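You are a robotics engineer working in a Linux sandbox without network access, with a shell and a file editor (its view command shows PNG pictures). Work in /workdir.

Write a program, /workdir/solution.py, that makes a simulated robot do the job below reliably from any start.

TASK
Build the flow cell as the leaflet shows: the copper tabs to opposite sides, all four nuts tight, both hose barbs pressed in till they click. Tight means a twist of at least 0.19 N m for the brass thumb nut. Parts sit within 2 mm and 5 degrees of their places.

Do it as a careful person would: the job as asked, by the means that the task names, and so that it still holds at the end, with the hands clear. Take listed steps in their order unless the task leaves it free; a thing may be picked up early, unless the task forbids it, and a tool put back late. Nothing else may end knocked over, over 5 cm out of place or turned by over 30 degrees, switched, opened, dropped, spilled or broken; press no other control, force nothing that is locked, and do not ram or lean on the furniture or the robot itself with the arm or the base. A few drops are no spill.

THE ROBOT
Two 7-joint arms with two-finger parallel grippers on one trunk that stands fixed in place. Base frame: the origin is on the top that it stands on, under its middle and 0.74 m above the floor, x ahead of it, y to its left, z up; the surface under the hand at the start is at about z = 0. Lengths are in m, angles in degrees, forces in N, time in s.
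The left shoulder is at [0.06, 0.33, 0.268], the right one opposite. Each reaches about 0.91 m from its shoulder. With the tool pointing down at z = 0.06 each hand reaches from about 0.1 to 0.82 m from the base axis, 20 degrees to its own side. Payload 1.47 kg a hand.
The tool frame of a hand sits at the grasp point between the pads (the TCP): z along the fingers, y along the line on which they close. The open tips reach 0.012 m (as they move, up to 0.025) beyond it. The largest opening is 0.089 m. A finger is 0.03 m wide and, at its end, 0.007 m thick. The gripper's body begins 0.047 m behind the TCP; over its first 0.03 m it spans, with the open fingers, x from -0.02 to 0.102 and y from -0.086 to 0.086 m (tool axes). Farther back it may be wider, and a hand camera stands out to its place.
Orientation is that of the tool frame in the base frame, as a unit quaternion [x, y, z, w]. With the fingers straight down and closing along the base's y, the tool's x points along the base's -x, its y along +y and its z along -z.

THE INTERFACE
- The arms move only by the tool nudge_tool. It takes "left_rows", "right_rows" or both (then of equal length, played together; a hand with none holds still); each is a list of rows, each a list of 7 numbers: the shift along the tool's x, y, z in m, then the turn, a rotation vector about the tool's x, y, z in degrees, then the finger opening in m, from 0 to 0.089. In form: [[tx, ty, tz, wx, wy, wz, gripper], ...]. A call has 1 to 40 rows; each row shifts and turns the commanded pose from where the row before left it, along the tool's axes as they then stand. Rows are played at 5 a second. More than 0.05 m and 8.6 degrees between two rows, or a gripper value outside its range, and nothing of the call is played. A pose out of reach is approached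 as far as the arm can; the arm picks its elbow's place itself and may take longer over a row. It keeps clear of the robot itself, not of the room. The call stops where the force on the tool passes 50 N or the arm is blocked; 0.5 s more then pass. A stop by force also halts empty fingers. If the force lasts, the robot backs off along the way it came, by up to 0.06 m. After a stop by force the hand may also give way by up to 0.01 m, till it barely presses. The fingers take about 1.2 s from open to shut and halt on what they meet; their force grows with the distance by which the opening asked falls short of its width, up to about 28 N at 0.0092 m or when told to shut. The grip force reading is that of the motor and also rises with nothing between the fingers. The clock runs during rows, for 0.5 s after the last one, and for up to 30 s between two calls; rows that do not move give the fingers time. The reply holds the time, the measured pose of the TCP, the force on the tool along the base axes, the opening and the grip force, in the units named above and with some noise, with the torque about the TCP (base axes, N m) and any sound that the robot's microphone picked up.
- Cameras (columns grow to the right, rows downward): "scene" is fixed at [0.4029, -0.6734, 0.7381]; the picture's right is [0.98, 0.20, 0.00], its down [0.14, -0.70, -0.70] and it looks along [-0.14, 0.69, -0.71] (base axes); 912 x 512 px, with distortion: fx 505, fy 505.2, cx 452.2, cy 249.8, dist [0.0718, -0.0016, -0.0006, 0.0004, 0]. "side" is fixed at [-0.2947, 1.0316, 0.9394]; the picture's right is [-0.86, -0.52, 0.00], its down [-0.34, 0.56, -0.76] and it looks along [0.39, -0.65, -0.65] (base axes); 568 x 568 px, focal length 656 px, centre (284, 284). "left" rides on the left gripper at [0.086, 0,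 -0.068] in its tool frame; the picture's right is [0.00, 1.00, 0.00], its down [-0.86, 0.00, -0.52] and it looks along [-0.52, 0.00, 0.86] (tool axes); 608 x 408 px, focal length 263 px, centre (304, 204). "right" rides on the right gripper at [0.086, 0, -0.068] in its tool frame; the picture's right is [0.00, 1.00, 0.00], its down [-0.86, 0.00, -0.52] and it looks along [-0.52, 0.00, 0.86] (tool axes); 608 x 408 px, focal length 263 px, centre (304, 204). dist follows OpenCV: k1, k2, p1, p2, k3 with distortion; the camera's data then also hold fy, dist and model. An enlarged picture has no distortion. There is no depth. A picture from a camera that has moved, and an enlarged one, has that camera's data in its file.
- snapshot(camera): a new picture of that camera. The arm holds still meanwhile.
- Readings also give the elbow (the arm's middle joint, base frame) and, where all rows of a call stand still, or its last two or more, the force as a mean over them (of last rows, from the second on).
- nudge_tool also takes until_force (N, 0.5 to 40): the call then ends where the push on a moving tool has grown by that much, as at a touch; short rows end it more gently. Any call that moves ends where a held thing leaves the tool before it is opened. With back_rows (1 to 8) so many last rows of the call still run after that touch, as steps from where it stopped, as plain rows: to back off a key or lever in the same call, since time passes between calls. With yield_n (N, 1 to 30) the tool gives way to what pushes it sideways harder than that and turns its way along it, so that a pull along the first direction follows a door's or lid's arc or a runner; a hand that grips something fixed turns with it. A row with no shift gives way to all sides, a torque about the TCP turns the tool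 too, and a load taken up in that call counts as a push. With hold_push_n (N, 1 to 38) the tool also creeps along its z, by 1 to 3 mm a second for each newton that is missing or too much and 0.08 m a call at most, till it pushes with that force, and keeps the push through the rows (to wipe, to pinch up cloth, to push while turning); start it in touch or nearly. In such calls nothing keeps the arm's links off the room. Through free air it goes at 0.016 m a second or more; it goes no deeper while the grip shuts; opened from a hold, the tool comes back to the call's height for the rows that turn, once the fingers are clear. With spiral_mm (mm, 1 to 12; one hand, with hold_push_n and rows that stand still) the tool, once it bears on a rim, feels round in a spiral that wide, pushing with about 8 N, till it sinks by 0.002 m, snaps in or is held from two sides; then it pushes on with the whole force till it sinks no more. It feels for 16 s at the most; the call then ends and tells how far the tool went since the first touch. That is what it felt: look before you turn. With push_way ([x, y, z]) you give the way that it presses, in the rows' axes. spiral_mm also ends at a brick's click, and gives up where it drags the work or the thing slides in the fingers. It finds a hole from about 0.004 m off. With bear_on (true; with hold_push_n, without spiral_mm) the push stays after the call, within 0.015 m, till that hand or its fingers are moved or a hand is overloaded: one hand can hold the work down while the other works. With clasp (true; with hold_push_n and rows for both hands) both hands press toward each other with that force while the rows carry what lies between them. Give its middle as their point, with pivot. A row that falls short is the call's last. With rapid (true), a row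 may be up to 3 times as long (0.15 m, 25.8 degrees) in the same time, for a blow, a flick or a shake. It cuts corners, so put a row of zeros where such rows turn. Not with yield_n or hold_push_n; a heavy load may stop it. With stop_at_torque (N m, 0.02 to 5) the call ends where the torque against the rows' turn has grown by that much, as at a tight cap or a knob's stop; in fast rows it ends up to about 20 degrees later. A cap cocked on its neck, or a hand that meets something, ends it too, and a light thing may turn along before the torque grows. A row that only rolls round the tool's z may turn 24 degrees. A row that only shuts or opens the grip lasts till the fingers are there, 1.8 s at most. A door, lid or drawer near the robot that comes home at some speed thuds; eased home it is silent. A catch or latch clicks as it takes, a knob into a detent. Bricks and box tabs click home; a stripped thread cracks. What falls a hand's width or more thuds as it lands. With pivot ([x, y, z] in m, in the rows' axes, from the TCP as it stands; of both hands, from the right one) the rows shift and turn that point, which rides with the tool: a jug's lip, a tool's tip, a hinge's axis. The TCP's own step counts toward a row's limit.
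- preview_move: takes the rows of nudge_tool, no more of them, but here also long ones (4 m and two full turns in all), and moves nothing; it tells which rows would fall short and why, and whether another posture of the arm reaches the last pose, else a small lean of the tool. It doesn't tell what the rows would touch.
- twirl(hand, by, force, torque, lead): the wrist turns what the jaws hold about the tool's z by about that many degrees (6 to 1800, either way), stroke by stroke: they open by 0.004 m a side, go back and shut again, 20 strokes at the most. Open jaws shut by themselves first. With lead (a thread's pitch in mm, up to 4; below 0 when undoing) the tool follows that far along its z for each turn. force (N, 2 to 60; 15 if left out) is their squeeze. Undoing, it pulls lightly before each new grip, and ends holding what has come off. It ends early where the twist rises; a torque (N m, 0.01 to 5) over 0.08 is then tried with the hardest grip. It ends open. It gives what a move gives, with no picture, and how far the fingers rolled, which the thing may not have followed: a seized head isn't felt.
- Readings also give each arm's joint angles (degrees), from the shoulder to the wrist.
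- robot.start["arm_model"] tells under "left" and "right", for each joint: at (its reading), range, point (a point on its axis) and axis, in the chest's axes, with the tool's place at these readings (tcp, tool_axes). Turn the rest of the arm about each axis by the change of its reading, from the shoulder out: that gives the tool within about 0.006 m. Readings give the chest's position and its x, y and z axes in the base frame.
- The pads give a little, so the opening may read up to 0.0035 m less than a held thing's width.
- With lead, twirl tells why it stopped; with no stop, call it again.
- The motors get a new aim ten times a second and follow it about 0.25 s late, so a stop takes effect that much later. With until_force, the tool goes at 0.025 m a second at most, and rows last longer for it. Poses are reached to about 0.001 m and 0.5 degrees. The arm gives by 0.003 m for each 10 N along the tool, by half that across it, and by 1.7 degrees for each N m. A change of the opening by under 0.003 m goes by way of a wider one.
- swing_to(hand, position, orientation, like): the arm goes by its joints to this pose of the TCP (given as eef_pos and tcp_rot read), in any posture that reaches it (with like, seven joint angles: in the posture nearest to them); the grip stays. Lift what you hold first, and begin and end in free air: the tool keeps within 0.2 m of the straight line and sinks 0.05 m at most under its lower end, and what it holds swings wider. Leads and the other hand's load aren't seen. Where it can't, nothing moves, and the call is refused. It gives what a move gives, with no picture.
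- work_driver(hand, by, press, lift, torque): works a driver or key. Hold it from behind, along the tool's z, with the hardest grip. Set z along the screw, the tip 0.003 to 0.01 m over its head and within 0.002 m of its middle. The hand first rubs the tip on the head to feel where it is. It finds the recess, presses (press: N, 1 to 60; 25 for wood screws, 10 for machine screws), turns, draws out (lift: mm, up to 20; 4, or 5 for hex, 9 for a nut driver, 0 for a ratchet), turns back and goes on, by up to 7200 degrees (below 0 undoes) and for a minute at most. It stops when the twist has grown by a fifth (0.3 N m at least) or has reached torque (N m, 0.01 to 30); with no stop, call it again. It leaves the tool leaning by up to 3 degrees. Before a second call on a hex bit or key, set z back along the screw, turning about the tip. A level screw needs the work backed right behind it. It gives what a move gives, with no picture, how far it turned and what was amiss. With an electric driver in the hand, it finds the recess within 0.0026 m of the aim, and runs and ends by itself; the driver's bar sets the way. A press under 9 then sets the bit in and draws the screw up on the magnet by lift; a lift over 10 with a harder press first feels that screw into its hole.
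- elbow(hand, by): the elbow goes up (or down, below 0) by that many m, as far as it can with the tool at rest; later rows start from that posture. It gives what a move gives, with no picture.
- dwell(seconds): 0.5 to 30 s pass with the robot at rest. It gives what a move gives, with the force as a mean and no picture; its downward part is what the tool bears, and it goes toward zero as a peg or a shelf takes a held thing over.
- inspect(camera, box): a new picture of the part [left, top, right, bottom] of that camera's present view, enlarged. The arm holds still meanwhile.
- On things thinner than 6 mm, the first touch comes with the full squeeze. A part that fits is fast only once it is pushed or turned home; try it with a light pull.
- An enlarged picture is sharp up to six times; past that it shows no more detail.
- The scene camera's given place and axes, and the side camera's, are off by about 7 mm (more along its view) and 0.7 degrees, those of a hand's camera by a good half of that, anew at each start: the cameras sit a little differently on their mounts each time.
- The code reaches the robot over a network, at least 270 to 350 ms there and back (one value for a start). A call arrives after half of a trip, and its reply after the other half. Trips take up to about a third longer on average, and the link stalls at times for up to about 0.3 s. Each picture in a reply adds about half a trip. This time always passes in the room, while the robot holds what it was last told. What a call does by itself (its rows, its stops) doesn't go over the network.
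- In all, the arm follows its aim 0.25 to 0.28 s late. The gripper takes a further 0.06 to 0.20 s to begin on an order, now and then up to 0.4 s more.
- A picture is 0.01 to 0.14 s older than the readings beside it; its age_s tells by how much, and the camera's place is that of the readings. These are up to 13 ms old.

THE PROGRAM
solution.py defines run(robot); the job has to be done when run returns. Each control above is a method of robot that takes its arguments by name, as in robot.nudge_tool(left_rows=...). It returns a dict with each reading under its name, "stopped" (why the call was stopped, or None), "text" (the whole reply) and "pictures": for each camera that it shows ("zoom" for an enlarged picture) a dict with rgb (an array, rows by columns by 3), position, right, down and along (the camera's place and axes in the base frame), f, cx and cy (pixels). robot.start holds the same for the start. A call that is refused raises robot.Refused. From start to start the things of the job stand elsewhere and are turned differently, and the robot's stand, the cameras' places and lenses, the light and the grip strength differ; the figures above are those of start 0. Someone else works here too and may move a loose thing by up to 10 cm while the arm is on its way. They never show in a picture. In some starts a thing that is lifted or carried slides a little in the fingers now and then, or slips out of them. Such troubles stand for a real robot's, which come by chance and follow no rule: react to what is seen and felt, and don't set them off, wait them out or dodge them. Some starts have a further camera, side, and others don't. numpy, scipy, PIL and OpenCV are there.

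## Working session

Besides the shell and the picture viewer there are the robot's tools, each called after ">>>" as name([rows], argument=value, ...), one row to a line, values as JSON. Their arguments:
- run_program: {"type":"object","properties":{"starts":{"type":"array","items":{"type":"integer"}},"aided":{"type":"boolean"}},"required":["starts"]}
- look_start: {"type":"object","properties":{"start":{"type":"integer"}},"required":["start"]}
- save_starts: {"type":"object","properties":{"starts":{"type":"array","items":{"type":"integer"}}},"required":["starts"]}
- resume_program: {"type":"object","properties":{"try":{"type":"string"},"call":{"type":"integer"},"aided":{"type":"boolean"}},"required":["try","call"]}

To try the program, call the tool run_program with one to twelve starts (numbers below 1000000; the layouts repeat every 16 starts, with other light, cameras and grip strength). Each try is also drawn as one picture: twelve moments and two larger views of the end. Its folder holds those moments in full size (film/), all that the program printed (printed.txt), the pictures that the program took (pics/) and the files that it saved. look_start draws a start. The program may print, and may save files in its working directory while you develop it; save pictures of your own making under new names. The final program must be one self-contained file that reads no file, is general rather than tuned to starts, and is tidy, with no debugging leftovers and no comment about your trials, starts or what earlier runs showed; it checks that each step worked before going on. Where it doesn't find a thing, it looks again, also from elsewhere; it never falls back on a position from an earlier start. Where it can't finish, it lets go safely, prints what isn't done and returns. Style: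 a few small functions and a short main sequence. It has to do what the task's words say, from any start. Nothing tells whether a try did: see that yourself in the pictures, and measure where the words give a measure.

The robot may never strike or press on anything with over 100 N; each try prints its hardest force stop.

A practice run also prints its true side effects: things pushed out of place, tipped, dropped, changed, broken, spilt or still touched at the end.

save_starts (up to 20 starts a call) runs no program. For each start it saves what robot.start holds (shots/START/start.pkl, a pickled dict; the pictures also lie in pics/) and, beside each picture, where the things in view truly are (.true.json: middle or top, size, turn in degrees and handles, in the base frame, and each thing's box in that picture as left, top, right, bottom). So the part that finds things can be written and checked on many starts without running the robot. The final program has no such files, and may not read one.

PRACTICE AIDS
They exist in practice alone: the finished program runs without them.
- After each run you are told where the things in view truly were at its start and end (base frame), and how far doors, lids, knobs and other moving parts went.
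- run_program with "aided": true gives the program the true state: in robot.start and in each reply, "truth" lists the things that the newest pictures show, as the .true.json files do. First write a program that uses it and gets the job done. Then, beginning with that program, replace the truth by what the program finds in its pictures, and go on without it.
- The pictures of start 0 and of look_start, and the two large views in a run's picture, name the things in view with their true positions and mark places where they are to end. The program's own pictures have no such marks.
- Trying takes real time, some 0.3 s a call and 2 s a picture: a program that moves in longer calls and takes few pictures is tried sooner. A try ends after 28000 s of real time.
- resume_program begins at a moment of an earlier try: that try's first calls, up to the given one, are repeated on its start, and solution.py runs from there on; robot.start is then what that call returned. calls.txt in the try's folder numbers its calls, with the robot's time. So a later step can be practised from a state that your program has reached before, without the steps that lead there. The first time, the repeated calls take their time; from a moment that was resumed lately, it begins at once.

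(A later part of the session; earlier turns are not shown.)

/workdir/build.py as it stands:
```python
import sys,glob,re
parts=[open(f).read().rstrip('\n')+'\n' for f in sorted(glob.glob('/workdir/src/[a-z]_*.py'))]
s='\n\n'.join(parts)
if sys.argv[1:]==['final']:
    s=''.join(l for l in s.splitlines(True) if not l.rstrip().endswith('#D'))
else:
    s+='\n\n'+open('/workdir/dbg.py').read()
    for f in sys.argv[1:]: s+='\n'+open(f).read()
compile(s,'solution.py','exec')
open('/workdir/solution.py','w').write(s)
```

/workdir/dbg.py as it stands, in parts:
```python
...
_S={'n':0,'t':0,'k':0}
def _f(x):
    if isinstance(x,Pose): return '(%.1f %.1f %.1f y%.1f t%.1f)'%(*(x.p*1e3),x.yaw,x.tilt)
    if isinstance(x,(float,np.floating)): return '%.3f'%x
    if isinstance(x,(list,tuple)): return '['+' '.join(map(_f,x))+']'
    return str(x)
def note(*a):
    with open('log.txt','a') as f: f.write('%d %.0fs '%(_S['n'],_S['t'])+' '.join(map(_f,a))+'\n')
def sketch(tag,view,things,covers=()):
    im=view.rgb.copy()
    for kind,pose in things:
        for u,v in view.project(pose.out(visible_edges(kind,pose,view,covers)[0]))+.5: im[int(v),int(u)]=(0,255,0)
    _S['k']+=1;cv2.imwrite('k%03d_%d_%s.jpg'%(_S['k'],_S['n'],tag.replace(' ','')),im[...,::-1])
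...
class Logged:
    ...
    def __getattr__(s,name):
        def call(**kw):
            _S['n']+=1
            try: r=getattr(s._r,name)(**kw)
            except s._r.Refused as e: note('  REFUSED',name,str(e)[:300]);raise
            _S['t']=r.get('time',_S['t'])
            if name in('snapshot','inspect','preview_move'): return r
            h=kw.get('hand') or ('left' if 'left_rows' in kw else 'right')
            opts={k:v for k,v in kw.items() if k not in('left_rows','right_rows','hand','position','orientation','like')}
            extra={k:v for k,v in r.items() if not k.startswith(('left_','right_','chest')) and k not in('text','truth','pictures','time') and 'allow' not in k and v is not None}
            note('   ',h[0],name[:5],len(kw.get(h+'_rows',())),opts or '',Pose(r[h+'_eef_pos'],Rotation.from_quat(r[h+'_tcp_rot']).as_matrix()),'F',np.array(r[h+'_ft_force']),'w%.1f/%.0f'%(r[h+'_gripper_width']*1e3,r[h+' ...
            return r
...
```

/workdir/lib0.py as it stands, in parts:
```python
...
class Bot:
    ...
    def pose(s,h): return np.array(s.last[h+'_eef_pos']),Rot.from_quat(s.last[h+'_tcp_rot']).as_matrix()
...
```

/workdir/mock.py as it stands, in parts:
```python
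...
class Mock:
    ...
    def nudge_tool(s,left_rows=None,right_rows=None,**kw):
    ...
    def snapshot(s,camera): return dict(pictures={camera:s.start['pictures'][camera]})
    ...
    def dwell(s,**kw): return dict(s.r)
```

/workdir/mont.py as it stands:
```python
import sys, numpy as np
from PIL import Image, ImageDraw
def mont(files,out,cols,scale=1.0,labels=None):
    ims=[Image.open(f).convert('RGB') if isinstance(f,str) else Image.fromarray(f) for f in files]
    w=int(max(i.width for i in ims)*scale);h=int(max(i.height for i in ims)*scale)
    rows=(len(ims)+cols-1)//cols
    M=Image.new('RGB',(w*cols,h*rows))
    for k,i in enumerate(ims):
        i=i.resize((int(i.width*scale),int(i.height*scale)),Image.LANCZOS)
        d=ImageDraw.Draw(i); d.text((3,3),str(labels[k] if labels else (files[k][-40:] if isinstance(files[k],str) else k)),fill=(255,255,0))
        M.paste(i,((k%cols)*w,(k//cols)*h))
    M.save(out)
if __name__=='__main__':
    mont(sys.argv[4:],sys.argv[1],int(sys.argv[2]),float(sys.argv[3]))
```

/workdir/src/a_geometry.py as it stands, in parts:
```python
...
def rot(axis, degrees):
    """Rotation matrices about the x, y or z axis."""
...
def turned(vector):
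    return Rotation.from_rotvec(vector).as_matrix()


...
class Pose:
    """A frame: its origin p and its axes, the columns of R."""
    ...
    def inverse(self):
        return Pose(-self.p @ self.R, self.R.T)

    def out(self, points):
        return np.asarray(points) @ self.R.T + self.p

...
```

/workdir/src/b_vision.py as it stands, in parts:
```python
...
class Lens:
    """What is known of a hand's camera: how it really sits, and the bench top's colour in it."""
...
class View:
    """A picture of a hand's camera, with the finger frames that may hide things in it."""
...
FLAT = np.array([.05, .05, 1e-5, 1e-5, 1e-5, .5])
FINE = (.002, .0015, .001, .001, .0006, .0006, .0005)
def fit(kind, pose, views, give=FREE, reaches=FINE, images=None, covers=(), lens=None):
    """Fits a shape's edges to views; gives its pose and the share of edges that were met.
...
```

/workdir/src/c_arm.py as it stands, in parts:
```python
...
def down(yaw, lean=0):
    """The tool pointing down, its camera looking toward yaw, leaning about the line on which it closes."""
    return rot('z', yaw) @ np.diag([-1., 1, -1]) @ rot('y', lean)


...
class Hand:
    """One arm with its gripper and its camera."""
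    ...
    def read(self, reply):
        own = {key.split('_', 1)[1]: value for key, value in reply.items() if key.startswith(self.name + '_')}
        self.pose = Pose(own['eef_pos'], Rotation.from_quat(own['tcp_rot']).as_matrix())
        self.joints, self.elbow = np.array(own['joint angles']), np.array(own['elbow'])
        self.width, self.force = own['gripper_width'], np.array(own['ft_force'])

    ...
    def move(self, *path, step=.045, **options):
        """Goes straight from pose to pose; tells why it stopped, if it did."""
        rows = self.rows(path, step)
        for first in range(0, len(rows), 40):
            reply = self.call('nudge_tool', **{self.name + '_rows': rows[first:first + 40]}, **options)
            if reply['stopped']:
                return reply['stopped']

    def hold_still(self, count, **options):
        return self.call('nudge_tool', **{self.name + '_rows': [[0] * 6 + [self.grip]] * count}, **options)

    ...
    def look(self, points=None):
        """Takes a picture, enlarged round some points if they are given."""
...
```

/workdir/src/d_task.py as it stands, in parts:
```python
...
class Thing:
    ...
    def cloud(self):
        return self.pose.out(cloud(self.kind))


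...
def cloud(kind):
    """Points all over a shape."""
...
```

>>> run_program(starts=[0])

```text
start 0: the program crashed; ended at 67 s after 39 calls; force stops 0; side effects: fc collector is still touched; picture: runs/010_start0/film.png
truly, at the start (base frame, m): current collector middle [0.458, 0.421, 0.016], turned -2.0 degrees; graphite plate middle [0.34, 0.547, 0.006], turned 158.0 degrees; gasket middle [0.438, 0.251, 0.015], turned -2.0 degrees; membrane frame middle [0.179, 0.512, 0.016], turned 13.0 degrees; gasket middle [0.237, 0.264, 0.015], turned 13.0 degrees; graphite plate middle [0.595, 0.442, 0.006], turned -164.0 degrees; current collector middle [0.456, 0.336, 0.016], turned -2.0 degrees; insulator plate middle [0.198, 0.429, 0.017], turned 13.0 degrees; end plate middle [0.155, -0.167, 0.013], turned 130.0 degrees; spring washer middle [0.467, 0.172, 0.004], turned -32.0 degrees; spring washer middle [0.488, 0.011, 0.004], turned -104.0 degrees; spring washer middle [0.493, -0.073, 0.004], turned -111.0 degrees; spring washer middle [0.25, -0.038, 0.004], turned -32.0 degrees; brass thumb nut middle [0.413, 0.136, 0.007], turned 14.0 degrees; brass thumb nut middle [0.354, 0.204, 0.007], turned -172.0 degrees; brass thumb nut middle [0.423, 0.084, 0.007], turned 14.0 degrees
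truly, at the end (base frame, m): current collector middle [0.309, 0.096, 0.07], turned 90.0 degrees; graphite plate middle [0.34, 0.547, 0.006], turned 158.0 degrees; gasket middle [0.438, 0.251, 0.015], turned -2.0 degrees; membrane frame middle [0.179, 0.512, 0.016], turned 13.0 degrees; gasket middle [0.237, 0.264, 0.015], turned 13.0 degrees; graphite plate middle [0.595, 0.442, 0.006], turned -164.0 degrees; current collector middle [0.456, 0.336, 0.016], turned -2.0 degrees; insulator plate middle [0.198, 0.429, 0.017], turned 13.0 degrees; end plate middle [0.155, -0.167, 0.013], turned 130.0 degrees; spring washer middle [0.467, 0.172, 0.004], turned -32.0 degrees; spring washer middle [0.488, 0.011, 0.004], turned -104.0 degrees; spring washer middle [0.493, -0.073, 0.004], turned -111.0 degrees; spring washer middle [0.25, -0.038, 0.004], turned -32.0 degrees; brass thumb nut middle [0.413, 0.136, 0.007], turned 14.0 degrees; brass thumb nut middle [0.354, 0.204, 0.007], turned -172.0 degrees; brass thumb nut middle [0.423, 0.084, 0.007], turned 14.0 degrees
Traceback (most recent call last):
  File "solution.py", line 712, in run
    put(b,L,t,held,Pose([0,0,z],rot('z',180*(i==6))),.069)
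    ~~~^^^^^^^^^^^^^^^^^^^^^^^^^^^^^^^^^^^^^^^^^^^^^^^^^^^
  File "solution.py", line 688, in put
    if st: inhand(hand,kind,held);raise Trouble('blocked')
                                  ^^^^^^^^^^^^^^^^^^^^^^^^
<run_path>.Trouble: blocked
```

```bash
cd /workdir && d=$(ls -d runs/*_start0 | tail -1); sed 's/stopped in row/STOP/; s/(left hand): the force on the tool changed.*//' $d/log.txt | cut -c1-170
```

```text
2 8s     r nudge 33  (196.3 -621.4 348.0 y-65.3 t0.1) F [ 0.  -0.1 -0.5] w88.8/0 J [-38 -33 -19 125 -10 86 11]  
4 17s     l nudge 40  (253.5 69.1 179.6 y-126.6 t15.9) F [0.1 0.4 0.2] w88.8/0 J [25 -25 36 145 -1 61 -69]  
5 19s     l nudge 4  (236.4 39.1 167.9 y-150.0 t17.1) F [-0.5  0.6 -0.1] w88.8/0 J   
8 23s     l nudge 14  (387.6 83.6 157.8 y-60.0 t4.9) F [-0.1  0.1 -1.2] w88.8/0 J [9 -3 29 131 0 56 -23]  
11 27s     l nudge 10  (348.9 79.4 147.7 y0.0 t8.7) F [-0.1 -0.3  0.1] w88.8/0 J [8 -6 30 136 10 57 32]  
14 30s     l nudge 10  (312.2 85.4 144.2 y59.8 t5.2) F [-0.7  0.2  0.1] w88.8/0 J [1 -21 45 147 13 50 96]  
17 34s     l nudge 10  (350.8 148.1 159.0 y120.1 t5.0) F [0.2 0.5 0.4] w88.8/0 J [-10 -29 40 151 27 51 130]  
18 34s calibrated left (309.1 79.5 0.0 y90.1 t0.0) 0.809 [2.4 0.2 2.7] [-1.  -1.4  0.2]
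20 42s     l nudge 25  (459.8 390.3 114.9 y-60.0 t10.9) F [ 0.5 -0.2  0.1] w62.0/0 J [-10 1 6 136 -13 49 -55]  
24 46s     l nudge 10  (443.7 421.7 108.3 y-1.9 t0.2) F [ 0.6  0.3 -0.4] w62.0/0 J [-14 -3 1 142 0 41 -15]  
25 46s measured collector (443.1 420.8 13.1 y-1.7 t0.3) 0.963
26 48s     l nudge 2  (443.2 420.0 55.0 y-1.6 t0.4) F [ 0.2 -0.4 -0.3] w62.0/0 J   
27 50s     l nudge 5 {'until_force': 4} (442.6 420.4 37.8 y-1.6 t0.2) F [-0.8 -0.6 -0.2] w62.0/0 J [-14 7 1 145 -1 28 -14]  
28 52s     l nudge 5 {'until_force': 4} (443.2 421.7 32.9 y-1.6 t0.2) F [0.4 0.4 0.2] w62.0/0 J [-14 8 1 145 -1 27 -14]  
28 52s at (443.1 420.8 33.4 y-1.7 t0.0) None
29 53s     l nudge 2  (443.4 421.6 33.1 y-1.6 t0.4) F [-0.4 -0.1  0.8] w51.7/27 J   
30 55s     l nudge 3  (443.9 420.8 45.3 y-1.6 t0.4) F [ 0.4 -0.5 -1.3] w51.7/27 J   
31 56s     l nudge 1  (443.0 420.8 84.8 y-1.6 t0.5) F [ 0.2  0.1 -0.7] w51.7/27 J   
33 60s     l nudge 15  (307.2 80.4 138.5 y89.9 t0.7) F [ 0.6 -0.2 -1. ] w51.7/27 J [-10 -27 55 148 29 51 112]  
34 61s     l nudge 1  (307.6 80.6 92.8 y89.8 t0.3) F [-0.7 -0.1 -0.9] w51.7/27 J   
35 61s in hand collector (-0.1 0.8 20.0 y0.1 t0.4) -> (-0.6 -0.4 19.4 y-0.0 t0.5) [-0.   0.1 -0.1] 0.985
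36 63s     l nudge 1  (309.5 79.4 91.9 y90.4 t0.3) F [ 0.5  0.8 -1.1] w51.7/27 J   
37 64s     l nudge 1  (307.3 80.3 92.1 y89.9 t0.5) F [ 0.1  0.5 -1.8] w51.7/27 J   
38 67s     l nudge 9 {'until_force': 4} (308.9 80.0 87.7 y90.0 t0.6) F [ 2.8 -1.5  0.2] w51.7/27 J [-17 -17 64 151 25 39 116] {'stopped': "STOP 9 
38 67s entry (309.9 79.7 67.7 y89.9 t0.5) STOP 9 
39 67s in hand collector (-0.1 0.8 20.0 y0.1 t0.4) -> (0.0 -0.6 19.4 y-0.0 t0.5) [ 0.1  0.2 -0.1] 0.975
```

```bash
cd /workdir && cat > exp2.py <<'E'
def run(robot):
    robot=Logged(robot)
    st=dict(robot.start)
    def rows(r,**k):
        x=robot.nudge_tool(left_rows=[list(a)+[0,0,0,0.] for a in r],**k);note(np.array(x['left_joint angles']))
    for i in range(3): robot.dwell(seconds=.5) and None; rows([(0,0,0)])
    rows([(0,0,0)]*10);rows([(0,0,0)]*10)
    note('steps y')
    for i in range(4): rows([(0,.0003,0)])
    for i in range(4): rows([(0,-.0003,0)])
    note('steps x')
    for i in range(3): rows([(.0003,0,0)])
    for i in range(3): rows([(-.0003,0,0)])
    note('z')
    rows([(0,0,-.001)]*10)
    for i in range(5): rows([(0,0,.001)]*2)
    rows([(0,0,-.01)]);rows([(0,0,0)]*3);rows([(0,0,.01)]);rows([(0,0,0)]*3)
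E
python3 - <<'E'
s=open('/workdir/dbg.py').read()
s=s.replace("('left' if 'left_rows' in kw else 'right')","('left' if 'left_rows' in kw else 'right' if 'right_rows' in kw else _S.get('h','left'));_S['h']=h")
s=s.replace("extra={k:v for","extra={k:(str(v).replace('the force on the tool changed by as much as was asked','FORCE').split('; the commanded')[0] if k=='stopped' else v) for")
open('/workdir/dbg.py','w').write(s)
E
python3 build.py exp2.py
```

```text
(no output)
```

>>> resume_program(try="010_start0", call=34)

```text
start 0: the program ran to its end; ended at 101 s after 32 calls; force stops 0; side effects: fc collector is still touched; picture: runs/011_start0/film.png
truly, at the start (base frame, m): current collector middle [0.458, 0.421, 0.016], turned -2.0 degrees; graphite plate middle [0.34, 0.547, 0.006], turned 158.0 degrees; gasket middle [0.438, 0.251, 0.015], turned -2.0 degrees; membrane frame middle [0.179, 0.512, 0.016], turned 13.0 degrees; gasket middle [0.237, 0.264, 0.015], turned 13.0 degrees; graphite plate middle [0.595, 0.442, 0.006], turned -164.0 degrees; current collector middle [0.456, 0.336, 0.016], turned -2.0 degrees; insulator plate middle [0.198, 0.429, 0.017], turned 13.0 degrees; end plate middle [0.155, -0.167, 0.013], turned 130.0 degrees; spring washer middle [0.467, 0.172, 0.004], turned -32.0 degrees; spring washer middle [0.488, 0.011, 0.004], turned -104.0 degrees; spring washer middle [0.493, -0.073, 0.004], turned -111.0 degrees; spring washer middle [0.25, -0.038, 0.004], turned -32.0 degrees; brass thumb nut middle [0.413, 0.136, 0.007], turned 14.0 degrees; brass thumb nut middle [0.354, 0.204, 0.007], turned -172.0 degrees; brass thumb nut middle [0.423, 0.084, 0.007], turned 14.0 degrees
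truly, at the end (base frame, m): current collector middle [0.309, 0.096, 0.076], turned 90.0 degrees; graphite plate middle [0.34, 0.547, 0.006], turned 158.0 degrees; gasket middle [0.438, 0.251, 0.015], turned -2.0 degrees; membrane frame middle [0.179, 0.512, 0.016], turned 13.0 degrees; gasket middle [0.237, 0.264, 0.015], turned 13.0 degrees; graphite plate middle [0.595, 0.442, 0.006], turned -164.0 degrees; current collector middle [0.456, 0.336, 0.016], turned -2.0 degrees; insulator plate middle [0.198, 0.429, 0.017], turned 13.0 degrees; end plate middle [0.155, -0.167, 0.013], turned 130.0 degrees; spring washer middle [0.467, 0.172, 0.004], turned -32.0 degrees; spring washer middle [0.488, 0.011, 0.004], turned -104.0 degrees; spring washer middle [0.493, -0.073, 0.004], turned -111.0 degrees; spring washer middle [0.25, -0.038, 0.004], turned -32.0 degrees; brass thumb nut middle [0.413, 0.136, 0.007], turned 14.0 degrees; brass thumb nut middle [0.354, 0.204, 0.007], turned -172.0 degrees; brass thumb nut middle [0.423, 0.084, 0.007], turned 14.0 degrees
```

```bash
cd /workdir && d=$(ls -d runs/*_start0 | tail -1); sed 's/F \[.*//' $d/log.txt | cut -c1-120 | paste - - | tr -s ' '
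```

```text
1 61s l dwell 0 {'seconds': 0.5} (308.3 79.5 93.0 y90.0 t0.1) 	2 62s l nudge 1 (308.3 79.5 93.0 y90.0 t0.1) 
2 62s [-16. -17.9 63.1 150.5 25.1 40.6 116.4]	3 63s l dwell 0 {'seconds': 0.5} (308.3 79.5 93.0 y90.0 t0.1) 
4 64s l nudge 1 (308.3 79.5 93.0 y90.0 t0.1) 	4 64s [-16. -17.9 63.1 150.5 25.1 40.6 116.4]
5 66s l dwell 0 {'seconds': 0.5} (308.3 79.5 93.0 y90.0 t0.1) 	6 66s l nudge 1 (308.3 79.5 93.0 y90.0 t0.1) 
6 66s [-16. -17.9 63.1 150.5 25.1 40.6 116.4]	7 69s l nudge 10 (308.3 79.5 93.0 y90.0 t0.1) 
7 69s [-16. -17.9 63.1 150.5 25.1 40.6 116.4]	8 72s l nudge 10 (308.3 79.5 93.0 y90.0 t0.1) 
8 72s [-16. -17.9 63.1 150.5 25.1 40.6 116.4]	8 72s steps y
9 73s l nudge 1 (308.3 79.5 93.0 y90.0 t0.1) 	9 73s [-16. -17.9 63.1 150.5 25.1 40.6 116.4]
10 74s l nudge 1 (308.3 79.5 93.0 y90.0 t0.1) 	10 74s [-16. -17.9 63.1 150.5 25.1 40.6 116.4]
11 75s l nudge 1 (309.1 80.8 93.5 y90.0 t0.1) 	11 75s [-15.9 -18. 62.8 150.5 25.1 40.7 116.1]
12 76s l nudge 1 (309.1 80.8 93.5 y90.0 t0.1) 	12 76s [-15.9 -18. 62.8 150.5 25.1 40.7 116.1]
13 77s l nudge 1 (309.2 80.8 93.5 y90.0 t0.1) 	13 77s [-15.9 -18. 62.8 150.5 25.1 40.7 116.1]
14 78s l nudge 1 (307.9 80.4 94.2 y90.0 t0.2) 	14 78s [-15.5 -18.4 62.6 150.6 25.4 40.9 116.1]
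15 79s l nudge 1 (307.7 80.5 93.6 y90.0 t0.1) 	15 79s [-15.6 -18.2 62.7 150.6 25.4 40.8 116.1]
16 80s l nudge 1 (307.8 80.5 93.6 y90.0 t0.1) 	16 80s [-15.6 -18.3 62.7 150.6 25.4 40.8 116.1]
16 80s steps x	17 82s l nudge 1 (307.8 80.5 93.6 y90.0 t0.1) 
17 82s [-15.6 -18.3 62.7 150.6 25.4 40.8 116.1]	18 82s l nudge 1 (308.7 81.9 93.1 y90.0 t0.1) 
18 82s [-15.7 -18.2 62.6 150.7 25.3 40.7 115.9]	19 84s l nudge 1 (308.6 82.0 93.6 y90.0 t0.1) 
19 84s [-15.6 -18.3 62.4 150.7 25.4 40.9 115.8]	20 85s l nudge 1 (308.6 82.0 93.6 y90.0 t0.1) 
20 85s [-15.6 -18.3 62.4 150.7 25.4 40.9 115.8]	21 86s l nudge 1 (308.6 82.0 93.6 y90.0 t0.1) 
21 86s [-15.6 -18.3 62.4 150.7 25.4 40.9 115.8]	22 87s l nudge 1 (308.8 80.7 94.2 y90.0 t0.1) 
22 87s [-15.7 -18.3 62.6 150.5 25.3 41. 116. ]	22 87s z
23 89s l nudge 10 (308.6 80.4 103.5 y90.0 t0.2) 	23 89s [-14.3 -20.1 60.8 149.9 26.2 43.3 115.2]
24 91s l nudge 2 (308.6 80.6 101.7 y90.0 t0.1) 	24 91s [-14.5 -19.8 61.1 150. 26. 42.9 115.4]
25 92s l nudge 2 (308.8 80.4 99.7 y90.0 t0.1) 	25 92s [-14.9 -19.3 61.6 150.1 25.8 42.3 115.6]
26 93s l nudge 2 (308.5 80.2 97.8 y90.0 t0.1) 	26 93s [-15.1 -19. 61.9 150.2 25.6 41.9 115.8]
27 94s l nudge 2 (308.5 81.6 95.9 y90.0 t0.1) 	27 94s [-15.2 -18.7 62. 150.5 25.6 41.4 115.7]
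28 96s l nudge 2 (308.6 81.3 93.5 y89.9 t0.1) 	28 96s [-15.6 -18.2 62.6 150.6 25.2 40.8 116. ]
29 97s l nudge 1 (308.7 81.2 103.8 y90.0 t0.2) 	29 97s [-14.2 -20.2 60.7 150. 26.2 43.3 115.2]
30 98s l nudge 3 (308.6 81.3 103.5 y90.0 t0.1) 	30 98s [-14.2 -20.1 60.7 150. 26.2 43.2 115.2]
31 99s l nudge 1 (308.4 81.2 93.2 y90.0 t0.1) 	31 99s [-15.7 -18. 62.6 150.6 25.1 40.8 116.1]
32 100s l nudge 3 (308.7 81.1 93.6 y90.0 t0.1) 	32 100s [-15.6 -18.1 62.6 150.6 25.2 40.8 116.1]
```

```bash
cd /workdir && cat > exp2.py <<'E'
def run(robot):
    robot=Logged(robot)
    import pickle
    h=Hand.__new__(Hand);h.robot=robot;h.name='left';h.grip=0.;h.read(robot.start);note(list(robot.start.keys()))
    R=down(-90+.1)
    for dx,dy,kw in((0,0,dict(hold_push_n=8,spiral_mm=3)),(.0015,.001,dict(hold_push_n=8,spiral_mm=3)),(-.001,.002,dict(hold_push_n=8,spiral_mm=3)),(.001,0,dict(hold_push_n=6))):
        h.move(Pose([.3096+dx,.0797+dy,.094],R),step=.01)
        r=h.hold_still(5 if 'spiral_mm' in kw else 25,**kw);note(r['text'] if dx==0 else '')
        h.move(Pose([*h.pose.p[:2],.094],h.pose.R),step=.01)
E
python3 build.py exp2.py
```

```text
(no output)
```

>>> resume_program(try="010_start0", call=34)

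```text
start 0: the program ran to its end; ended at 125 s after 12 calls; force stops 1, the hardest at 50 N; side effects: fc collector is still touched; picture: runs/012_start0/film.png
truly, at the start (base frame, m): current collector middle [0.458, 0.421, 0.016], turned -2.0 degrees; graphite plate middle [0.34, 0.547, 0.006], turned 158.0 degrees; gasket middle [0.438, 0.251, 0.015], turned -2.0 degrees; membrane frame middle [0.179, 0.512, 0.016], turned 13.0 degrees; gasket middle [0.237, 0.264, 0.015], turned 13.0 degrees; graphite plate middle [0.595, 0.442, 0.006], turned -164.0 degrees; current collector middle [0.456, 0.336, 0.016], turned -2.0 degrees; insulator plate middle [0.198, 0.429, 0.017], turned 13.0 degrees; end plate middle [0.155, -0.167, 0.013], turned 130.0 degrees; spring washer middle [0.467, 0.172, 0.004], turned -32.0 degrees; spring washer middle [0.488, 0.011, 0.004], turned -104.0 degrees; spring washer middle [0.493, -0.073, 0.004], turned -111.0 degrees; spring washer middle [0.25, -0.038, 0.004], turned -32.0 degrees; brass thumb nut middle [0.413, 0.136, 0.007], turned 14.0 degrees; brass thumb nut middle [0.354, 0.204, 0.007], turned -172.0 degrees; brass thumb nut middle [0.423, 0.084, 0.007], turned 14.0 degrees
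truly, at the end (base frame, m): current collector middle [0.311, 0.095, 0.076], turned 90.0 degrees; graphite plate middle [0.34, 0.547, 0.006], turned 158.0 degrees; gasket middle [0.438, 0.251, 0.015], turned -2.0 degrees; membrane frame middle [0.179, 0.512, 0.016], turned 13.0 degrees; gasket middle [0.237, 0.264, 0.015], turned 13.0 degrees; graphite plate middle [0.595, 0.442, 0.006], turned -164.0 degrees; current collector middle [0.456, 0.336, 0.016], turned -2.0 degrees; insulator plate middle [0.198, 0.429, 0.017], turned 13.0 degrees; end plate middle [0.155, -0.167, 0.013], turned 130.0 degrees; spring washer middle [0.467, 0.172, 0.004], turned -32.0 degrees; spring washer middle [0.488, 0.011, 0.004], turned -104.0 degrees; spring washer middle [0.493, -0.073, 0.004], turned -111.0 degrees; spring washer middle [0.25, -0.038, 0.004], turned -32.0 degrees; brass thumb nut middle [0.413, 0.136, 0.007], turned 14.0 degrees; brass thumb nut middle [0.354, 0.204, 0.007], turned -172.0 degrees; brass thumb nut middle [0.423, 0.084, 0.007], turned 14.0 degrees
```

```bash
cd /workdir && d=$(ls -d runs/*_start0 | tail -1); cut -c1-600 $d/log.txt
```

```text
0 0s [stopped text time left_eef_pos left_tcp_rot left_ft_force left_wrist_torque left_gripper_width left_gripper_force left_joint angles left_elbow right_eef_pos right_tcp_rot right_ft_force right_wrist_torque right_gripper_width right_gripper_force right_joint angles right_elbow left joints allow a turn about the tool's z of chest position chest axes pictures arm_model]
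1 60s     l nudge 1  (309.4 79.6 93.5 y90.0 t0.1) F [-0.5 -0.4 -1.2] w51.9/27 J   
2 68s     l nudge 5 {'hold_push_n': 8, 'spiral_mm': 3} (309.6 79.7 40.6 y89.8 t0.3) F [0.5 0.1 0.7] w51.9/28 J [-35 4 79 153 -9 26 141] {'stopped': 'stopped in row 5 (left hand): the force on the tool passed its limit at 50 N (the readings are from after the stop)', 'the left tool went since the first touch': [-0.0001, -0.0003, 0.0], 'stops so far': '1, the hardest at 50 N', 'stopped in row 5 (left hand)': 'the force on the tool passed its limit at 50 N (the readings are from after the stop); the commanded pose is now the measured one'} 
2 68s time: 68.5
left_eef_pos: [0.3096, 0.0797, 0.0406]
left_tcp_rot: [0.708, 0.706, 0.001, 0.002]
left_ft_force: [0.5, 0.1, 0.7]
left_mean force: [0.6, 0.67, 3.22]
left_wrist_torque: [0.03, -0.06, 0.04]
left_gripper_width: 0.0519
left_gripper_force: 27.5
left_joint angles: [-34.9, 3.8, 78.6, 153.1, -8.6, 26.2, 141.3]
left_elbow: [0.1155, 0.3056, 0.5595]
right_eef_pos: [0.1965, -0.6209, 0.3481]
right_tcp_rot: [0.843, -0.538, 0.001, -0.001]
right_ft_force: [0.7, 0.0, -0.9]
right_mean force: [-0.01, 0.04, -0.03]
right_wrist_torque: [0.02, 0.0, 0.01]
right_gripper_width: 0.0888
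right_gripper_force: 0.0
right_joint angles: [-38.0, -32.7, -19.3, 125.0, -10.2, 86.3, 11.4]
right_elbow: [-0.0442, -0.2719, 0.5407]
left joints allow a turn about the tool's z of: [360.0, -30.0]
the left tool went since the first touch: [-0.0001, -0.0003, 0.0]
chest position: [0.0002, -0.0001, 0.268]
chest axes: [[1.0, 0.0, 0.0], [0.0, 1.0, 0.0], [0.0, 0.0, 1.0]]
stops so far: 1, the hardest at 50 N
stopped in row 5 (left hand): the force on the tool passed its limit at 50 N (the readings are from after the stop); the commanded pose is now the measured one
3 70s     l nudge 6  (309.0 80.2 94.2 y89.8 t0.3) F [ 0.1 -1.2 -1.1] w51.9/27 J [-13 -17 60 151 22 40 118] {'stops so far': '1, the hardest at 50 N'} 
4 72s     l nudge 1  (311.2 80.5 93.3 y89.8 t0.3) F [ 0.8 -0.3 -1.4] w51.9/27 J  {'stops so far': '1, the hardest at 50 N'} 
5 95s     l nudge 5 {'hold_push_n': 8, 'spiral_mm': 3} (304.7 84.1 40.4 y89.5 t0.2) F [-3.   3.7 20.1] w51.9/27 J [-32 0 77 154 1 26 134] {'the left tool went since the first touch': [-0.0057, 0.0036, -0.0007], 'stops so far': '1, the hardest at 50 N'} 
5 95s 
6 97s     l nudge 6  (302.5 86.8 89.5 y89.5 t0.2) F [ 0.2 -0.7 -1. ] w51.9/28 J [-16 -20 64 152 28 41 114] {'stops so far': '1, the hardest at 50 N'} 
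7 98s     l nudge 1  (308.5 81.2 94.0 y89.9 t0.3) F [-1.   0.7 -1.8] w51.9/27 J  {'stops so far': '1, the hardest at 50 N'} 
8 116s     l nudge 5 {'hold_push_n': 8, 'spiral_mm': 3} (311.2 78.3 88.1 y90.4 t0.2) F [2.9 2.3 6. ] w51.9/28 J [-19 -17 66 150 25 39 117] {'the left tool went since the first touch': [0.0012, -0.002, -0.0011], 'stops so far': '1, the hardest at 50 N'} 
8 116s 
9 117s     l nudge 1  (308.7 78.2 90.8 y90.3 t0.2) F [-0.1  0.1 -1.1] w51.9/27 J  {'stops so far': '1, the hardest at 50 N'} 
10 118s     l nudge 1  (311.2 79.2 94.9 y89.8 t0.2) F [-0.1  0.  -1.8] w51.9/28 J  {'stops so far': '1, the hardest at 50 N'} 
11 124s     l nudge 25 {'hold_push_n': 6} (311.2 79.0 88.1 y89.8 t0.3) F [ 0.4 -0.3  4.7] w51.9/27 J [-18 -17 66 150 25 39 117] {'stops so far': '1, the hardest at 50 N'} 
11 124s 
12 124s     l nudge 1  (310.2 80.0 93.0 y89.8 t0.2) F [-0.1  0.3 -1.9] w51.9/28 J  {'stops so far': '1, the hardest at 50 N'} 
```

```bash
cd /workdir && cat > exp2.py <<'E'
def mk(robot,name='left',grip=0.):
    h=Hand.__new__(Hand);h.robot=robot;h.name=name;h.grip=grip;h.read(robot.start);h.lens=Lens()
    h.lens.error=Pose([.0024,.0002,.0027],turned(np.radians([-.1,-.14,.02])))
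    h.picture=robot.snapshot(camera=name)['pictures'][name];h.mount=h.pose.inverse()@View(h.picture,h.lens).told
    return h
def run(robot):
    robot=Logged(robot)
    h=mk(robot)
    base=Pose([.3091,.0795,0],rot('z',90.1))
    h.move(h.pose+.05*Z)
    v=h.look(base.out(cloud('base')))
    p,sh=fit('base',base,[v],FLAT,(.008,.006,.005,.004,.003)+FINE);note(p,sh);sketch('b',v,[('base',p),('base',base)]);print(_f(p),sh)
E
python3 build.py exp2.py
```

```text
(no output)
```

>>> resume_program(try="012_start0", call=46)

```text
start 0: the program ran to its end; ended at 113 s after 3 calls; force stops 2, the hardest at 50 N; side effects: fc collector is still touched; picture: runs/013_start0/film.png
truly, at the start (base frame, m): current collector middle [0.458, 0.421, 0.016], turned -2.0 degrees; graphite plate middle [0.34, 0.547, 0.006], turned 158.0 degrees; gasket middle [0.438, 0.251, 0.015], turned -2.0 degrees; membrane frame middle [0.179, 0.512, 0.016], turned 13.0 degrees; gasket middle [0.237, 0.264, 0.015], turned 13.0 degrees; graphite plate middle [0.595, 0.442, 0.006], turned -164.0 degrees; current collector middle [0.456, 0.336, 0.016], turned -2.0 degrees; insulator plate middle [0.198, 0.429, 0.017], turned 13.0 degrees; end plate middle [0.155, -0.167, 0.013], turned 130.0 degrees; spring washer middle [0.467, 0.172, 0.004], turned -32.0 degrees; spring washer middle [0.488, 0.011, 0.004], turned -104.0 degrees; spring washer middle [0.493, -0.073, 0.004], turned -111.0 degrees; spring washer middle [0.25, -0.038, 0.004], turned -32.0 degrees; brass thumb nut middle [0.413, 0.136, 0.007], turned 14.0 degrees; brass thumb nut middle [0.354, 0.204, 0.007], turned -172.0 degrees; brass thumb nut middle [0.423, 0.084, 0.007], turned 14.0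 degrees
truly, at the end (base frame, m): current collector middle [0.318, 0.098, 0.127], turned 94.0 degrees; graphite plate middle [0.34, 0.547, 0.006], turned 158.0 degrees; gasket middle [0.438, 0.251, 0.015], turned -2.0 degrees; membrane frame middle [0.179, 0.512, 0.016], turned 13.0 degrees; gasket middle [0.237, 0.264, 0.015], turned 13.0 degrees; graphite plate middle [0.595, 0.442, 0.006], turned -164.0 degrees; current collector middle [0.456, 0.336, 0.016], turned -2.0 degrees; insulator plate middle [0.198, 0.429, 0.017], turned 13.0 degrees; end plate middle [0.155, -0.167, 0.013], turned 130.0 degrees; spring washer middle [0.467, 0.172, 0.004], turned -32.0 degrees; spring washer middle [0.488, 0.011, 0.004], turned -104.0 degrees; spring washer middle [0.493, -0.073, 0.004], turned -111.0 degrees; spring washer middle [0.25, -0.038, 0.004], turned -32.0 degrees; brass thumb nut middle [0.413, 0.136, 0.007], turned 14.0 degrees; brass thumb nut middle [0.354, 0.204, 0.007], turned -172.0 degrees; brass thumb nut middle [0.423, 0.084, 0.007], turned 14.0 degrees
(307.6 80.5 -0.0 y89.9 t0.0) 0.4142857142857143
```

```bash
cd /workdir && d=runs/013_start0; cat $d/log.txt | cut -c1-250; ls $d $d/pics | tr '\n' ' '; tail -16 $d/calls.txt | tr '\n' ';'; python3 mont.py v/a.png 3 1 $d/k*.jpg $(ls $d/pics/*left.png | tail -1) $(ls runs/012_start0/film/* | tail -1)
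```

```text
2 112s     l nudge 2  (319.0 83.6 143.8 y93.7 t0.7) F [ 1.2  0.1 -0.8] w51.9/27 J  {'stops so far': '2, the hardest at 50 N'} 
3 112s (307.6 80.5 -0.0 y89.9 t0.0) 0.414
runs/013_start0: calls.txt film film.png k001_3_b.jpg log.txt pics printed.txt solution.py  runs/013_start0/pics: 063_left.json 063_left.png 065_zoom.json 065_zoom.png 34 59.5 s nudge_tool;35 60.5 s nudge_tool;36 68.5 s nudge_tool;37 70.4 s nudge_tool;38 71.4 s nudge_tool;39 81.2 s nudge_tool;40 83.0 s nudge_tool;41 84.1 s nudge_tool;42 101.9 s nudge_tool;43 102.8 s nudge_tool;44 103.8 s nudge_tool;45 109.7 s nudge_tool;46 110.5 s nudge_tool;47 110.8 s snapshot;48 112.2 s nudge_tool;49 112.5 s inspect;
```

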